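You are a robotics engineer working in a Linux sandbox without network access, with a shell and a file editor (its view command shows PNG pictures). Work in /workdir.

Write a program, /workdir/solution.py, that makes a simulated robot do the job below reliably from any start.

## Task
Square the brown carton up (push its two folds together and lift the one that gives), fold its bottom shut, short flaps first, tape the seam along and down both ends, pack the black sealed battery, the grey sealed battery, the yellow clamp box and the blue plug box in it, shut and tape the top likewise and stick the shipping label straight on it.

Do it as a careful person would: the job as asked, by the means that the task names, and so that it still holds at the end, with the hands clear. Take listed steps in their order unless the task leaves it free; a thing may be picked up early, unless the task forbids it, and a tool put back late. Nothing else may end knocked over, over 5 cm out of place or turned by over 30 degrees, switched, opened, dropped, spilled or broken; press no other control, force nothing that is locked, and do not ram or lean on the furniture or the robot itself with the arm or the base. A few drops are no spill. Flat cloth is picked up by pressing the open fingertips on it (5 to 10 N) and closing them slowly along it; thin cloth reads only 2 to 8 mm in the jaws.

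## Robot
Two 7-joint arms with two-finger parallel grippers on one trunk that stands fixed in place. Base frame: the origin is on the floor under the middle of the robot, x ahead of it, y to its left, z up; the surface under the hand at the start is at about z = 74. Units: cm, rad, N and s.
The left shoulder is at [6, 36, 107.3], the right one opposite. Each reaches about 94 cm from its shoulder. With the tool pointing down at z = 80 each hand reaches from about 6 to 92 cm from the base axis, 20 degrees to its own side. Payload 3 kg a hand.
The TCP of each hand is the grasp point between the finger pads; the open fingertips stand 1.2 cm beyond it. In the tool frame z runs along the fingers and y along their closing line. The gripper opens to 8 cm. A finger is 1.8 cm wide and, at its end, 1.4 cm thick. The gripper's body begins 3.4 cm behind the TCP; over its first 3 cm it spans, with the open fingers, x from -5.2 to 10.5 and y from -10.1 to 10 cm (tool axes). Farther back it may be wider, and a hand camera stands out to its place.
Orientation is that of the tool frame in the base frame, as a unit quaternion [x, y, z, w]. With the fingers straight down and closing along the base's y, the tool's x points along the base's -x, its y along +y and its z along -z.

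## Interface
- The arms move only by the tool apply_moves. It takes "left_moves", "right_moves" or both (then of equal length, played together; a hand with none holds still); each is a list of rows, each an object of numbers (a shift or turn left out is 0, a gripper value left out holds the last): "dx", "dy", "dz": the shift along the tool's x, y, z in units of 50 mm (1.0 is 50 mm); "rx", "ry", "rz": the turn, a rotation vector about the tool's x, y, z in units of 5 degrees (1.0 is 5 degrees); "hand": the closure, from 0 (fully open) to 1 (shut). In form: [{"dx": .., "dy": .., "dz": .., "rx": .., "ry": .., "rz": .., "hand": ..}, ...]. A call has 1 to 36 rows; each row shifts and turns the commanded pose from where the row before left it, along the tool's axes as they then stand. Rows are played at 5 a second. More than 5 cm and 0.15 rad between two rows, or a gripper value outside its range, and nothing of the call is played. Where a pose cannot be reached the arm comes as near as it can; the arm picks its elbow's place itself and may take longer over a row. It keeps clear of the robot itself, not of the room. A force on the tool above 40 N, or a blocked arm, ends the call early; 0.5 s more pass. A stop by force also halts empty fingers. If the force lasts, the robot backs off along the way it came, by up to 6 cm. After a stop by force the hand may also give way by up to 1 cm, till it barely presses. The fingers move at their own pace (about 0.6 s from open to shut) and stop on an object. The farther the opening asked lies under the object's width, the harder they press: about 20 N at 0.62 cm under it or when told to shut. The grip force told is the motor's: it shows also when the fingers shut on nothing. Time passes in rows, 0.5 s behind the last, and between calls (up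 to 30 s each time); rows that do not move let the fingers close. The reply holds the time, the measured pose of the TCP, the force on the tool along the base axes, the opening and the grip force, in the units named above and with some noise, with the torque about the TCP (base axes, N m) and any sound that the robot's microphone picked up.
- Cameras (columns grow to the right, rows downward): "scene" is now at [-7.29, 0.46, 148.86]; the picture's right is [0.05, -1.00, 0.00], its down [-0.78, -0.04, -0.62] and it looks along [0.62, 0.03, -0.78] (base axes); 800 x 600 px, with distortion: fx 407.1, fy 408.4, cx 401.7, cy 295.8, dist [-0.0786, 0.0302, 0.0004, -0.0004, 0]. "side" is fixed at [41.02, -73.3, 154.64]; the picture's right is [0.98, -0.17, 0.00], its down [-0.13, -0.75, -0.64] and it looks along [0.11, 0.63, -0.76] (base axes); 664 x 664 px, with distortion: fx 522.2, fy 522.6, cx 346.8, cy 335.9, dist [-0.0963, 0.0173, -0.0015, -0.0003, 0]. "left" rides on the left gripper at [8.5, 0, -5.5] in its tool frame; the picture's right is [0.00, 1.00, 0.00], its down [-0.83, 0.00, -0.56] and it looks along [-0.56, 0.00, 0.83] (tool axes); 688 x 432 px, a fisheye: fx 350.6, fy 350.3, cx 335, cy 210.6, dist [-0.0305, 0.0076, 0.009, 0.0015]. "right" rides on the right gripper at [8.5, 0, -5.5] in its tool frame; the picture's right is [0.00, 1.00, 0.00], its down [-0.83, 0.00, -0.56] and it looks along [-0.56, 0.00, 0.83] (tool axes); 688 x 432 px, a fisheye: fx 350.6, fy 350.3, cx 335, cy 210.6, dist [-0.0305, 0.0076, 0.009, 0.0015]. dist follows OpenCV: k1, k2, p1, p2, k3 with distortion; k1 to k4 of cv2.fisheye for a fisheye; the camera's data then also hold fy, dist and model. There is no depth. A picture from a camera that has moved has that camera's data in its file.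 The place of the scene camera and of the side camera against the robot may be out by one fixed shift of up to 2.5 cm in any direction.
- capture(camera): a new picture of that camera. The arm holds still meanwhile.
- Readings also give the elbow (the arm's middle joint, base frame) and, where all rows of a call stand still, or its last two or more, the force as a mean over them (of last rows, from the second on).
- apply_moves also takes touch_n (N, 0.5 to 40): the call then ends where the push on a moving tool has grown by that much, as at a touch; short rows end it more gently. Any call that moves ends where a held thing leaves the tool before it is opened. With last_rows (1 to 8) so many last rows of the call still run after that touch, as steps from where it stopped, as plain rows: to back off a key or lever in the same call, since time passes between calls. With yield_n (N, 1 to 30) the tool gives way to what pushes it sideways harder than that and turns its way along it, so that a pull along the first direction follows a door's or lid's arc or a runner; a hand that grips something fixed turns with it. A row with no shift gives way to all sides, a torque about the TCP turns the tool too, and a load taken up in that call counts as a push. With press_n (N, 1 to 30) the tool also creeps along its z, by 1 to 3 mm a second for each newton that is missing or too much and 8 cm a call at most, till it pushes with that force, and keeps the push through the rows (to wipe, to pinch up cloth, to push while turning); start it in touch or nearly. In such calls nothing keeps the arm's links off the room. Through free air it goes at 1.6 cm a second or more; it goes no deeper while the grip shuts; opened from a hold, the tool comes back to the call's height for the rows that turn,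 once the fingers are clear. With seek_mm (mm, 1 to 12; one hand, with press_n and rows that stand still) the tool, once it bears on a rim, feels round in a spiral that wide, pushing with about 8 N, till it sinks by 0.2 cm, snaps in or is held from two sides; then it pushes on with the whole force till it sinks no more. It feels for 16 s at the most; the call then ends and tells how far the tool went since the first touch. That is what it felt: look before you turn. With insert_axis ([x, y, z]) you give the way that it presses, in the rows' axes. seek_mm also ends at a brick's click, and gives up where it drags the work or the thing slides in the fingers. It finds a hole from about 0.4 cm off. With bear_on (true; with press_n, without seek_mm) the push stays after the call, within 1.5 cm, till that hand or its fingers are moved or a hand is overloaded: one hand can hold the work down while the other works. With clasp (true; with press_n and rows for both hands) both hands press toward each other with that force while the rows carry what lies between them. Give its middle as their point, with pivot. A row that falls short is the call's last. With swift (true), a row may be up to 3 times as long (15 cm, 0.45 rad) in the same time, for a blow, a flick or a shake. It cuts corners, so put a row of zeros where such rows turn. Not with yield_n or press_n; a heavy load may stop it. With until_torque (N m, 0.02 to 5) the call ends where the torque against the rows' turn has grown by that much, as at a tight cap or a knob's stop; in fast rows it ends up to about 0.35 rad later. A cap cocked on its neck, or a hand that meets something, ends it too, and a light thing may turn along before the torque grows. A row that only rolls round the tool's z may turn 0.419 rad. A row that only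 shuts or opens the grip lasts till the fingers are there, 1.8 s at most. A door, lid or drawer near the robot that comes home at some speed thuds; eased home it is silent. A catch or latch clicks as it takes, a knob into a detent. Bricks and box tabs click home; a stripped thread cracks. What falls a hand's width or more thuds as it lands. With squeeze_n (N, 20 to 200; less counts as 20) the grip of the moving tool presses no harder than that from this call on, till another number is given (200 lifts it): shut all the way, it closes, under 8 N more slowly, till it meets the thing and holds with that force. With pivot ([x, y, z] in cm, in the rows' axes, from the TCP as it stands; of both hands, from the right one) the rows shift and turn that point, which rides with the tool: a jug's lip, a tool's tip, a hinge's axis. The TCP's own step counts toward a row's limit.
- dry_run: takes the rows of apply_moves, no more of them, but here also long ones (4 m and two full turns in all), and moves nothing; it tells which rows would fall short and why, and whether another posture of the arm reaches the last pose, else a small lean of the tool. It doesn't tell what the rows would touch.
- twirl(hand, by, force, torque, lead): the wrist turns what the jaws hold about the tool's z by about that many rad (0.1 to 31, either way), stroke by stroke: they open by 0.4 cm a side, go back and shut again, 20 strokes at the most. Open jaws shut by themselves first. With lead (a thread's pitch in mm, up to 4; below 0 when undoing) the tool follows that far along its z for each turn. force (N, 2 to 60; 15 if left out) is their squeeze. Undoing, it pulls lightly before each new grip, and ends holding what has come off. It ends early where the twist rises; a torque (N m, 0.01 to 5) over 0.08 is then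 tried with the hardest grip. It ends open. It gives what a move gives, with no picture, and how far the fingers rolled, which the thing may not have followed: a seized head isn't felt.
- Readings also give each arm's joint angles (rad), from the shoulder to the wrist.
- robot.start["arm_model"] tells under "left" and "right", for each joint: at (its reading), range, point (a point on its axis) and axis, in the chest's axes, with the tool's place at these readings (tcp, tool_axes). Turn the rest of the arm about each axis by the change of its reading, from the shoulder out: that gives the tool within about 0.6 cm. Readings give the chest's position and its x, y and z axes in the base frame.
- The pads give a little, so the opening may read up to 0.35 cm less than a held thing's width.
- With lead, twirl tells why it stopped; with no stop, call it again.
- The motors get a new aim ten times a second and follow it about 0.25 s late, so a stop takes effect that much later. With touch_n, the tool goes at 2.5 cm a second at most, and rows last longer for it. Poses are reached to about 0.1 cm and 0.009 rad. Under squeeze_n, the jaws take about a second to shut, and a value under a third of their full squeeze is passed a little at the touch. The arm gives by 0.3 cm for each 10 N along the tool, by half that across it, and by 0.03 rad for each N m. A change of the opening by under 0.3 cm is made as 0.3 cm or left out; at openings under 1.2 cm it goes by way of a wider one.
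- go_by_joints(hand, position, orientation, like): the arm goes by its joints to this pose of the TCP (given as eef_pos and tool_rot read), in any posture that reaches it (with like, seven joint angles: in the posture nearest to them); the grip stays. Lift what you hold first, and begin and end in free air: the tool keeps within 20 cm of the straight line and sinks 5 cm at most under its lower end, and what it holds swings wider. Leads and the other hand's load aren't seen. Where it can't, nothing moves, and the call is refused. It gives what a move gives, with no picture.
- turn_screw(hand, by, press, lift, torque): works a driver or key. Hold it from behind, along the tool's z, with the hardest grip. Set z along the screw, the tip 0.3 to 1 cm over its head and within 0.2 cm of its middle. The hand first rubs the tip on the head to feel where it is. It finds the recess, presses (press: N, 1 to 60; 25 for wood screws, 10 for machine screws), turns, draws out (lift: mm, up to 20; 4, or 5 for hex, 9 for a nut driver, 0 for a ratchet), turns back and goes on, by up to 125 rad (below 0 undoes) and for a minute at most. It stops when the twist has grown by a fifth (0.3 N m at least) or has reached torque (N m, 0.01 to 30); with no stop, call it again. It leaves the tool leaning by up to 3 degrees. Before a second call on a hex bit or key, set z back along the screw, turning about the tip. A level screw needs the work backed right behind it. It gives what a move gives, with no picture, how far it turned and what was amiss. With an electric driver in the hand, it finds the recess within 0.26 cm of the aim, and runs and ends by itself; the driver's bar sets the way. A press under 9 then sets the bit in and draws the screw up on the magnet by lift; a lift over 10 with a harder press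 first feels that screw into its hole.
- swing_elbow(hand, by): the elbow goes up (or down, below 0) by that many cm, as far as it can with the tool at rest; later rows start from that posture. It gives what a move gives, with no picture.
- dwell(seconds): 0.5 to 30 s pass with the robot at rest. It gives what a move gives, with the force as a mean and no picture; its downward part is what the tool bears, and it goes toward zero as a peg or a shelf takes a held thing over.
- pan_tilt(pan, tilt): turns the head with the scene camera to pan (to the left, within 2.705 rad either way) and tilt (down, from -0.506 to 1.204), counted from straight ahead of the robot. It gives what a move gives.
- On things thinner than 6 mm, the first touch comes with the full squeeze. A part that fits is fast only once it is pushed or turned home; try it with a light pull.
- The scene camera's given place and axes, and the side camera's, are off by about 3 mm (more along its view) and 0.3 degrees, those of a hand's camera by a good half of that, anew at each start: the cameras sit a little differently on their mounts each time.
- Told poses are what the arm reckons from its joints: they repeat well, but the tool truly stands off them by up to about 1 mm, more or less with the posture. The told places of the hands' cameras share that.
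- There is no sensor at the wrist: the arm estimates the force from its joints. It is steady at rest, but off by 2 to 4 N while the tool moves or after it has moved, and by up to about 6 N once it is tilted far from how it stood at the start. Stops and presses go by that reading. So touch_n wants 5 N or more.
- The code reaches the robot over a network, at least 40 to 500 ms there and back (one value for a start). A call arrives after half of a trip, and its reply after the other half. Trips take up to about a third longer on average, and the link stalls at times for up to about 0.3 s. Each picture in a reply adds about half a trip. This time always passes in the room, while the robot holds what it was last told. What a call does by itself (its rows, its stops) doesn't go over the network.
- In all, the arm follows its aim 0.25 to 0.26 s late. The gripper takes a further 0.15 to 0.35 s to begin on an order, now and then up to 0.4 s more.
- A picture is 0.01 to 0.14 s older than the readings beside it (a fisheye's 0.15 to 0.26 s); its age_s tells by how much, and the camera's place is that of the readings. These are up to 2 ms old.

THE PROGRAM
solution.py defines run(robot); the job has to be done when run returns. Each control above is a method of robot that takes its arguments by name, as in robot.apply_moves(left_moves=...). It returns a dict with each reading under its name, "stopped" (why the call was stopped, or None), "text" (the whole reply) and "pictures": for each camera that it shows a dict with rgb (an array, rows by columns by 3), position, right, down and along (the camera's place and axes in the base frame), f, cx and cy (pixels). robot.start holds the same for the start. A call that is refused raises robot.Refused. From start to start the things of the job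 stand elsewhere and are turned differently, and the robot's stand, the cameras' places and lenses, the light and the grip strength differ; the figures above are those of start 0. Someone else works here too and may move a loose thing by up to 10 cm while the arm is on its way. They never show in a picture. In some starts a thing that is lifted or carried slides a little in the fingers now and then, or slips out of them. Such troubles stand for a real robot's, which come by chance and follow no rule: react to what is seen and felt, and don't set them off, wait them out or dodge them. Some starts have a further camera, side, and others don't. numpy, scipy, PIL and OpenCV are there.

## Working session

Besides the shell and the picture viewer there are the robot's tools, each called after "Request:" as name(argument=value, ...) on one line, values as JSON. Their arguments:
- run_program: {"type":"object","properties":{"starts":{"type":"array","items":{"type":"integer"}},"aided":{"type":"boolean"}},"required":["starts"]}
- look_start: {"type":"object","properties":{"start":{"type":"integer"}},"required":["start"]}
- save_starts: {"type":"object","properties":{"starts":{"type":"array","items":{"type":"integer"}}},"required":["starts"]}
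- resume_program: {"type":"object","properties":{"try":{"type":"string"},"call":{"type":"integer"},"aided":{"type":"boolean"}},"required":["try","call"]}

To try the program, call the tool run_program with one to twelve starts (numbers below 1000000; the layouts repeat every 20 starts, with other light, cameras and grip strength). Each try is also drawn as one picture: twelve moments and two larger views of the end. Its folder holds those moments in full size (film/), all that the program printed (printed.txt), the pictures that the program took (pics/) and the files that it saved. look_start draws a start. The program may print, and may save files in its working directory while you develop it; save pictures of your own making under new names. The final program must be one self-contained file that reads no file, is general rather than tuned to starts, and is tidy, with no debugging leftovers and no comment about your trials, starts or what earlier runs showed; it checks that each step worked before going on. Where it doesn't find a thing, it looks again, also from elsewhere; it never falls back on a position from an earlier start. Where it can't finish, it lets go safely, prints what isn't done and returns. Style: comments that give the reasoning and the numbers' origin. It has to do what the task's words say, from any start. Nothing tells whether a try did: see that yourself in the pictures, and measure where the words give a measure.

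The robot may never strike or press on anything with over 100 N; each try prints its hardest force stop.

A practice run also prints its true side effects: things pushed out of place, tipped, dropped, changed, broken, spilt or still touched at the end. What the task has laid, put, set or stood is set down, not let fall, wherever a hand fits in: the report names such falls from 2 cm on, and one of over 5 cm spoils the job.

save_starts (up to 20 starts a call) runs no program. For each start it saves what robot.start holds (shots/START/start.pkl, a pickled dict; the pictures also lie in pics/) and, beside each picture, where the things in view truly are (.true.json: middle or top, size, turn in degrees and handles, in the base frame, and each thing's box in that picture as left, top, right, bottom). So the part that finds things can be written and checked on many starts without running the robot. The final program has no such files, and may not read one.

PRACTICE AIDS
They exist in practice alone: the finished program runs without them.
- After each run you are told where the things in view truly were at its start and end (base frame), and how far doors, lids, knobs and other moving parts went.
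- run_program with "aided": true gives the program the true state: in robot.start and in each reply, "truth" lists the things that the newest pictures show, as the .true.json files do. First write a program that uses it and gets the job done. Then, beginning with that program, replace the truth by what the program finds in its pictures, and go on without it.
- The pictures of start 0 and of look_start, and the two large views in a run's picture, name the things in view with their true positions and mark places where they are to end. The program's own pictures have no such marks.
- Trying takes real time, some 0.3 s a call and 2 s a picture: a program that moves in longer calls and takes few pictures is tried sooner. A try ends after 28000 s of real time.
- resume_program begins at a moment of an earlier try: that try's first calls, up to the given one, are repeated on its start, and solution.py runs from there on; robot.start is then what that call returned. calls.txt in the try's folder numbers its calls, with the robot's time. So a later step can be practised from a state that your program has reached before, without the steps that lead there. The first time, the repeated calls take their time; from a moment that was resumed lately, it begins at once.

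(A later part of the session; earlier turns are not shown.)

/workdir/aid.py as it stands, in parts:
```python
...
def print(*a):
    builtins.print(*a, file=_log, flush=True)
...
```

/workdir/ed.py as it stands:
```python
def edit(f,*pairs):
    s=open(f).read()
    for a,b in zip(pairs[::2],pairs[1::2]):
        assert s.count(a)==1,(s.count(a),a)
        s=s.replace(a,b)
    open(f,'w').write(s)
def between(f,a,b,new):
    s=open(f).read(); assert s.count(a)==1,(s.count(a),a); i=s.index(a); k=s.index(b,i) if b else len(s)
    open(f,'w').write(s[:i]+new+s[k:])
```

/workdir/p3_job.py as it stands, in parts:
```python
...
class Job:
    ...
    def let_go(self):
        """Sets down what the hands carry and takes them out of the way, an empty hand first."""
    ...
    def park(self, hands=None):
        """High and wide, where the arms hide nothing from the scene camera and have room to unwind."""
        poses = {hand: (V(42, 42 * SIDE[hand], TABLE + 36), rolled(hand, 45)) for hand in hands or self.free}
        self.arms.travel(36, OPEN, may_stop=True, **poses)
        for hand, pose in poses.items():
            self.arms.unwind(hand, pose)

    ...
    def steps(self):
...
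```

```bash
cd /workdir && sed -n '/# -* packing/,$p' p3_job.py; cat dbg.py
```

```text
    # -------------------------------------------------------------------------- packing

    def put_in(self, item, end, lean, opening):
        arms, (long, wide, high) = self.arms, item.size

        def inside(x, height, lean=0, y=PACK_Y):
            return self.box(V(x, y, height), rot(Y, -lean) @ frame(-Z, Y))

        # As far toward the end as the hand's body (10.3 to each side, 3.4 up) stays 0.4 cm off the wall.
        x = end * (11.6 - 10.3 * cos(lean) + 3.4 * sin(lean))
        down = FLOOR + (high - GRIP_DEPTH) * cos(lean) + wide / 2 * sin(lean)
        above, low = FLOOR + high + TERMINALS + 2, 4.1
        # The item passes the right wall's edge with 1 cm to spare; only then does the camera need room at the left flap.
        entry, passed = long / 2 - 7.5, self.crease + high - GRIP_DEPTH - 0.6
        if not self.carry(item, inside(0, 27, y=entry)):
            return
        if not arms.go(left=[inside(0, passed, y=entry), inside(0, passed - 1, y=-3.2), inside(0, 11, y=-3.2),
                             inside(end * 0.8, above + 1.5)], step=2, may_stop=True):
            arms.go(left=[inside(x, down + 2, end * lean), inside(x, down - 0.05, end * lean)], step=0.4, turn=3, touch_n=12)
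        if arms.pose('left')[0][2] > TABLE + down + 1.6 and self.still_holds(item):
            raise Trouble('the %s does not go into the carton' % item.name)
        del self.put_back['left']
        if not self.holds(item):
            return
        # Opening slowly lets a leaning item settle onto its base.
        arms.go(left=[(*arms.aim['left'], gap) for gap in np.linspace(wide, min(OPEN, wide + (3 if lean else 1)), 4)])
        arms.go(left=[inside(x, above + 0.6, end * lean), inside(-end * 0.9, above)], step=1, turn=5)
        if opening is not None:
            arms.jaws(0, 'left')
            if lean > 10:
                arms.go(left=inside(-end * 0.9, low), step=0.5, touch_n=12)
            else:       # it stands too near the middle for upright fingers to get behind it
                arms.go(left=[inside(-end * 3.1, above - 0.4, -end * 20), inside(-end * 3.1, low + 1.1, -end * 20),
                              inside(-end, low + 0.7)], step=0.5, turn=4, touch_n=15)
            blocked = arms.go(left=inside(end * 1.3, low, -4 if lean > 10 else 0), step=0.5, turn=4, touch_n=20)
            if opening and not blocked:
                arms.go(left=[(*arms.aim['left'], gap) for gap in np.linspace(0.8, opening, 10)])
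                arms.jaws(4, 'left')
        arms.go(left=[inside(0, above), inside(0, 11, y=-3.3), inside(0, 27, y=-3.3)], step=3)

    def count_in(self):
        """Measures the area in the carton where no card shows from above, at the height of the goods' tops.

        If that has grown by a good part of the next item's smallest side, the item is in.
        """
        self.arms.travel(27, OPEN, left=self.box(V(0, 1, 27), frame(-Z, Y)))
        grid = [(x, y, 4.5) for x in np.arange(-11.5, 11.6, 0.5) for y in np.arange(-8, 8.1, 0.5)]
        before, self.filled = self.filled, (1 - self.view('left').share('brown', self.box.point(grid))) * len(grid) / 4
        for name in [name for name, *_ in PACKING if name in self.items][:1]:
            if self.filled - before > 0.4 * GOODS[name][1] * min(GOODS[name][2:]):
                del self.items[name]

    def pack_item(self, name, end, lean, opening):
        for _ in range(5):
            local, item = self.pick(name), self.items[name]
            if abs(local[1][2, 0]) > 0.1:                   # taken at a slant, it would not go in upright
                self.set_aside(name, local, self.kept_free())
                continue
            self.put_in(item, end, lean, opening)
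            self.count_in()
            if name not in self.items:
                return
            self.find_item(name)
        raise Trouble('the %s could not be packed' % name)

    def pack(self):
        """The right hand holds its flap out of the way, and the carton with it, while the left one packs.

        It needs 52 degrees to keep clear of the left hand. A flap that springs back from there by more
        than about 15 degrees slowly tips the empty carton, so it is first bent well beyond.
        """
        self.spread_flap(72, 52)
        at_rest = self.flaps
        self.see_box((0, -52, 0, 0))
        self.flaps = at_rest
        self.count_in()
        for name, *how in PACKING:
            if name in self.items:
                self.pack_item(name, *how)
        self.release_flap(52)

    # -------------------------------------------------------------------------- labelling

    @staticmethod
    def on_label_end(place, deg, gap, lean, lift=0.0):
        """The inner finger's pad at the label's near end, while that end is bent up by `deg`.

        The end stands 3.8 cm out over the feeder's lip. The place is that of the label's middle.
        """
        axes = frame(slant(X, lean), -Y)
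        across = X * cos(lean) + Z * sin(lean)
        return (*place(V(-1.9 - 3.8 * cos(deg), 0, 3.8 * sin(deg) + lift) + gap / 2 * across + 0.4 * axes[:, 2], axes), gap)

    def take_label(self):
        arms = self.arms
        for _ in range(4):
            arms.travel(24, OPEN, right=look_pose(self.label.point((-9, -3, 30)), self.label.point((0, 0, LABEL_HIGH)), -X - Y))
            view, before = self.view('right'), self.label
            place, fit = see_label([view], [(before.x, before.y, before.yaw)])
            self.label = place if fit > 0.55 else self.find('label', lambda view: search_label(view, on_table(self.edges)), view)
            if fit > 0.55 and place.apart(before) < 3:
                break
        else:
            raise Trouble('the label was not seen clearly')

        def end(deg, gap, lean=27):
            return self.on_label_end(self.label, deg, gap, lean, LABEL_HIGH)

        # One finger lifts the free end while the other hovers over the label; then they close on it.
        # The hand leans less at first, or its body would brush the tape gun.
        forward, level = self.label.axes[:, 0], end(0, 5.7, 20)
        arms.travel(16, 5.7, right=shifted(level, 4 * Z - 3 * forward))
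        arms.go(right=[shifted(level, -3 * forward), shifted(level, -0.9 * forward)], step=1)
        # The white end is hard to see against the table, so the finger feels for it.
        arms.go(right=shifted(level, 0.4 * forward), step=0.08, touch_n=5)
        miss = np.clip((arms.pose('right')[0] - level[0]) @ forward - 0.05, -0.6, 0.3)
        self.label = Place(*self.label.point(miss * X)[:2], self.label.yaw)
        arms.go(right=[shifted(end(*point), 0.1 * forward) for point in ((15, 5.7, 23), (30, 5.7, 27))], step=0.5)
        arms.go(right=[end(*point) for point in ((33, 4.6), (40, 3.2), (50, 2.2), (58, 1.2), (63, 0.3), (63, 0), (63, 0))])
        arms.jaws(0, 'right', squeeze_n=40)
        held = arms.aim['right']
        arms.go(right=[shifted(held, ahead * forward + up * Z) for ahead, up in ((1, 2), (2, 5), (2, 9), (0, 14))], step=1.2)
        bed = cloud(((-1, -3, LABEL_HIGH), (5, 3, LABEL_HIGH)))
        if self.view('right').share('white', self.label.point(bed)) > 0.6:
            raise Trouble('the label is still on its feeder')

    def stick_label(self):
        arms, top = self.arms, self.crease + 1.5 * BOARD
        self.park()
        self.attempt(self.take_label, self.see_box)
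        place = Place(*self.box.point(LABEL_AT)[:2], self.box.yaw)

        def hanging(x, high, lean):
            return place(V(x, 0, top + high), frame(slant(X, lean), -Y))

        # The far end touches first, and the rest is rolled down from it.
        arms.go(right=hanging(1, 13, 40), step=3)
        arms.go(right=[hanging(0, 8, 40), hanging(-2.5, 5.5, 35), hanging(-3.5, 3.3, 27)], step=1)
        arms.go(right=[self.on_label_end(place, *point, top) for point in
                       ((63, 1.5, 24), (63, 3, 19), (60, 4.5, 14), (56, 6, 9), (52, 7.5, 4), (48, 7.5, 0), (42, 7.5, -4))])
        arms.go(right=self.on_label_end(place, 33, 7.5, -4, top), step=0.2)
        # The outer finger presses the label down at its far end, in its middle and at its near end.
        pressing = arms.aim['right']
        for back in (0, 3.8, 7.5):
            spot = shifted(pressing, -back * place.axes[:, 0])
            if back:
                arms.go(right=[shifted(arms.aim['right'], 0.7 * Z), shifted(spot, 0.5 * Z)], step=0.5)
            arms.go(right=shifted(spot, -1.0 * Z), step=0.15, touch_n=10)
        arms.go(right=hanging(0, 14, 0), step=3)
        views = self.watch(self.box.point(top * Z))
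        (_, _, yaw), fit = refine(views, 'white', standing(LABEL + top * Z), (place.x, place.y, place.yaw), (2, 2, 15),
                                  (2, 1.2, 0.8, 0.5, 0.35))
        if fit < 0.4 or abs(yaw - place.yaw) > 6:           # its outer edge is hard to tell from the light table behind it
            raise Trouble('the label is not seen to lie flat and straight on the carton')

    # -------------------------------------------------------------------------- the whole

    def steps(self):
        def step(work, look_again):
            return lambda: self.attempt(work, look_again)

        return [('finding the things', self.survey),
                ('squaring the carton up', step(self.square, self.see_table)),
                ('standing it up', self.stand_up),
                ('folding the bottom', self.fold_bottom),
                ('taping the bottom', self.tape),
                ('turning the carton over', self.turn_upright),
                ('packing it', step(self.pack, self.see_box)),
                ('folding the top', self.shut),
                ('taping the top', self.tape),
                ('sticking the label on', self.stick_label)]


def run(robot):
    job = Job(robot)
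    steps = job.steps()
    for done, (_, step) in enumerate(steps):
        try:
            step()
        except (Trouble, robot.Refused) as why:
            job.let_go()
            print('Stopped: %s. Not done: %s.' % (why, ', '.join(name for name, _ in steps[done:])))
            return
    job.park()


# ===== practice-only logging =====
import sys as _sys, json as _json, time as _time, traceback as _tb
_log = open('log.txt', 'w')
def LOG(*a): print(*a, file=_log, flush=True)
_T = {}; _W = ['']
JOINTS = True
_J0 = solid.__code__.co_firstlineno - 6
def _carton():
    o = []
    for n, v in _T.items():
        if n == 'brown carton inside': o.append('B%s/%d' % (v['top'], v['yaw']))
        elif n == 'brown carton' and abs(v['tilt'] - 90) > 1: o.append('C%s/%d/t%d' % (v['centre'], v['yaw'], v['tilt']))
        elif n.endswith('flap') and 1.5 <= abs(v['now']) and abs(v['now'] - 90) > 1.5: o.append('%s=%d' % (''.join(w[:1] if w != 'back' else 'k' for w in n.split()[2:4]), round(v['now'])))
        elif n == 'red tape gun' and any(w in _W[0] for w in ('gun', 'run_tape', 'experi', 'feel')): o.append('G%s/%d/t%d' % (v['centre'], v['yaw'], v['tilt']) if _job[0].arms.gap('right') > 3 else 'Gh%s/%d/t%d' % (np.round((v['centre'] - _job[0].arms.pose('right')[0]) @ _job[0].arms.pose('right')[1] @ GUN_SLANT.T - V(GUN_GRIP[0], 1.83, 0), 1).tolist(), v['yaw'], v['tilt']))
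        elif n in GOODS and 'put_in' in _W[0] and v['centre'][1] < 20: o.append('%s%s/%d/t%d' % (n[:3], v['centre'], v['yaw'], v['tilt']))
        elif n.endswith('left wall'): o.append('w=%d' % v['now'])
    return ' '.join(sorted(o)).replace(', ', ',')
def _where():
    f = _sys._getframe(2)
    while f.f_code.co_name in ('go', 'one', 'travel', 'jaws', 'bear', 'wait', 'take', 'view', 'unwind', '<listcomp>', '<dictcomp>'): f = f.f_back
    return '%s:%d' % (f.f_code.co_name[:10], f.f_lineno - _J0)
_take = Arms.take
_prev = ''
_moved = [HANDS]
_go = Arms.go
def go(self, left=None, right=None, **k):
    _moved[0] = [h for h, w in zip(HANDS, (left, right)) if w is not None]
    try: return _go(self, left, right, **k)
    finally: _moved[0] = HANDS
Arms.go = go
def _logged(self, reply):
    _take(self, reply)
    if reply.get('truth') is not None:
        _T.clear(); _T.update({t['name']: t for t in reply['truth']})
    if reply.get('pictures'):
        LOG('%6.1f %s PIC %s' % (self.now['time_s'], _where(), list(reply['pictures'])))
        with open('pics.jsonl', 'a') as f: f.write(_json.dumps(dict(t=reply.get('time_s'), at=_where(), cam=list(reply['pictures']), truth=reply.get('truth'), gap={h: self.gap(h) for h in HANDS}, state=_dump(_job[0]))) + '\n')
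        return reply
    global _prev
    _W[0] = _where(); c = _carton(); c, _prev = ('' if c == _prev else c), c
    L = self.now; r = lambda v: '[' + ','.join('%.0f' % x for x in v) + ']'; q = lambda v: '[' + ','.join('%.1f' % x for x in v) + ']'
    short = [k[:12] + str(reply[k]) for k in reply if 'out of reach' in k]
    LOG('%6.1f' % L['time_s'], _where(), *['%s%s F%s g%.1f%s' % (h[0].upper(), q(L[h + '_eef_pos']), r(L[h + '_force']), L[h + '_finger_gap'], '/%dN' % L[h + '_finger_force'] if L[h + '_finger_force'] > 5 and L[h + '_finger_gap'] > 1 else '') for h in HANDS if h in _moved[0]], c,
        *(['J' + ''.join(q(L[h + '_joint angles']) for h in HANDS if h in _moved[0])] if JOINTS and {_sys._getframe(k).f_code.co_name for k in (1, 2, 3)} & {'travel', 'unwind', 'run_tape', 'end_tape', 'return_gun'} or short else []), reply.get('heard') or '', ('!! ' + reply['stopped'][11:130].replace('the force on the tool changed by as much as was asked', 'TOUCH').split('; the comm')[0]) if reply.get('stopped') else '', *short)
    return reply
Arms.take = _logged
def _dump(o):
    if isinstance(o, Job): return {k: _dump(v) for k, v in vars(o).items() if k not in ('robot', 'arms', 'put_back')}
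    if isinstance(o, Place): return ['#P', float(o.x), float(o.y), float(o.yaw), o.side]
    if isinstance(o, Item): return ['#I', o.name, _dump(o.place), list(o.size)]
    if isinstance(o, np.ndarray): return ['#A', o.tolist()]
    if isinstance(o, dict): return {k: _dump(v) for k, v in o.items()}
    if isinstance(o, (list, tuple)): return [_dump(v) for v in o]
    return o.item() if isinstance(o, np.generic) else o
def _load(o):
    if isinstance(o, dict): return {k: _load(v) for k, v in o.items()}
    if isinstance(o, list) and o and o[0] == '#P': return Place(*o[1:])
    if isinstance(o, list) and o and o[0] == '#I': return Item(o[1], _load(o[2]), tuple(o[3]))
    if isinstance(o, list) and o and o[0] == '#A': return np.array(o[1])
    if isinstance(o, list): return [_load(v) for v in o]
    return o
def _tr(n):
    t = _T.get(n); return t and '%s %s t%s' % (t.get('centre') or t.get('top'), t['yaw'], t.get('tilt'))
def _wrap(owner, name, show):
    f = getattr(owner, name) if owner else globals()[name]
    def g(*a, **k):
        r = f(*a, **k); LOG('       >', name, show(r, *a)); return r
    setattr(owner, name, g) if owner else globals().__setitem__(name, g)
_wrap(Job, 'see_flat', lambda r, j: (j.flat, _tr('brown carton')))
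_wrap(Job, 'count_in', lambda r, j: (round(j.filled), list(j.items)))
_wrap(Job, 'gun_in_hand', lambda r, j: np.round(r, 1))
_wrap(Job, 'taped', lambda r, j: r)
_lg = Job.let_go
def _let_go(j):
    e = _sys.exc_info()[1]; e and LOG('TROUBLE', repr(e)[:120], [f.name + ':' + str(f.lineno - _J0) for f in _tb.extract_tb(e.__traceback__)][-4:]); _lg(j)
Job.let_go = _let_go
_wrap(Job, 'see_tube', lambda r, j: (j.flat, round(j.opened), _tr('brown carton'), _carton()))
_wrap(Job, 'see_box', lambda r, j, *a: (j.box, np.round(j.flaps), _carton()))
_wrap(Job, 'still_there', lambda r, j, n: (r, n, j.items[n].place, j.items[n].size, _tr(n)))
_wrap(Job, 'find_item', lambda r, j, n, *a: (n, j.items[n].place, j.items[n].size, _tr(n)))
_wrap(Job, 'choose_station', lambda r, j: (j.station, j.start))
_wrap(Job, 'find_gun', lambda r, j, *a: (j.gun, j.gun.side, _tr('red tape gun')))
_wrap(Job, 'take_gun', lambda r, j: (j.gun, _tr('red tape gun')))
_wrap(Job, 'take_label', lambda r, j: (j.label, _tr('shipping label')))
_wrap(Job, 'feel', lambda r, j, *a: (np.round(r[0], 2), r[1], np.round(j.roller_at(), 2)))
_wrap(Job, 'put_in', lambda r, j, i, *a: (i.name, _tr(i.name)))
_wrap(Arms, 'reaches', lambda r, a, h, w: (r, np.round(w[-1][0]), np.round(w[-1][1][:, 2], 1)))
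_refine = refine
def refine(*a, **k):
    r = _refine(*a, **k)
    if _sys._getframe(1).f_code.co_name in ('fitted', 'see_tube', 'survey'): LOG('       > refine', np.round(r[0], 1), 'fit %.2f' % r[1])
    return r
_job = [None]
_steps = Job.steps
def _all_steps(self):
    _job[0] = self
    if RESUME: vars(self).update(_load(RESUME['state']))
    def logged(k, name, step):
        def go():
            LOG('=== STEP', k, name)
            with open('steps.jsonl', 'a') as f: f.write(_json.dumps(dict(step=k, t=self.arms.now['time_s'], state=_dump(self))) + '\n')
            try: step()
            except BaseException as e:
                LOG('FAILED', repr(e), ''.join(_tb.format_tb(e.__traceback__)[-3:]) if not isinstance(e, Trouble) else [f.name + ':' + str(f.lineno) for f in _tb.extract_tb(e.__traceback__)]); raise
        return name, go
    return [logged(k, *s) for k, s in enumerate(_steps(self))][RESUME['step'] if RESUME else 0:LAST + 1]
Job.steps = _all_steps
```

```bash
cd /workdir && cat > e14.py <<'E'
from ed import *
edit('p3_job.py',
"""                ('sticking the label on', self.stick_label)]
""",
"""                ('sticking the label on', self.stick_label),
                ('taking the hands away', self.park)]
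""",
"""        except (Trouble, robot.Refused) as why:
            job.let_go()
            print('Stopped: %s. Not done: %s.' % (why, ', '.join(name for name, _ in steps[done:])))
            return
    job.park()
""",
"""        except Exception as why:                            # whatever went wrong, nothing is left in the hands
            job.let_go()
            print('Stopped: %s. Not done: %s.' % (why, ', '.join(name for name, _ in steps[done:])))
            return
""")
E
PYTHONPATH=. python3 e14.py; ./mk; cat ls_
```

```text
#!/bin/bash
# ls_ runprefix : one-line events per run
for d in /workdir/runs/$1*; do echo "## $(basename $d) $(grep -c . $d/printed.txt)"; grep -E 'TROUBLE|FAILED|!!|# label|taped False|thud|crack|still_there \((np.)?False|run_tape.*snap|find_item' $d/log.txt | grep -vE "TOUCH|snap, rip|rip, snap, rip" | awk 'NR>4 || !/find_item/' | sed -E 's/ [fkrl][bt]=-?[0-9]+//g; s/B\[[^ ]* //; s/ J\[[^ ]*//; s/(bla|blu|gre|yel)\[[^ ]* //g; s/ w=[0-9]+//; s/np\.//; s/ +/ /g; s/\(the readings.*//; s/(run_tape:[0-9]+) R[^ ]* (F[^ ]* g[^ ]*).* snap/\1 \2 snap/' | cut -c1-${2:-170}; done
```

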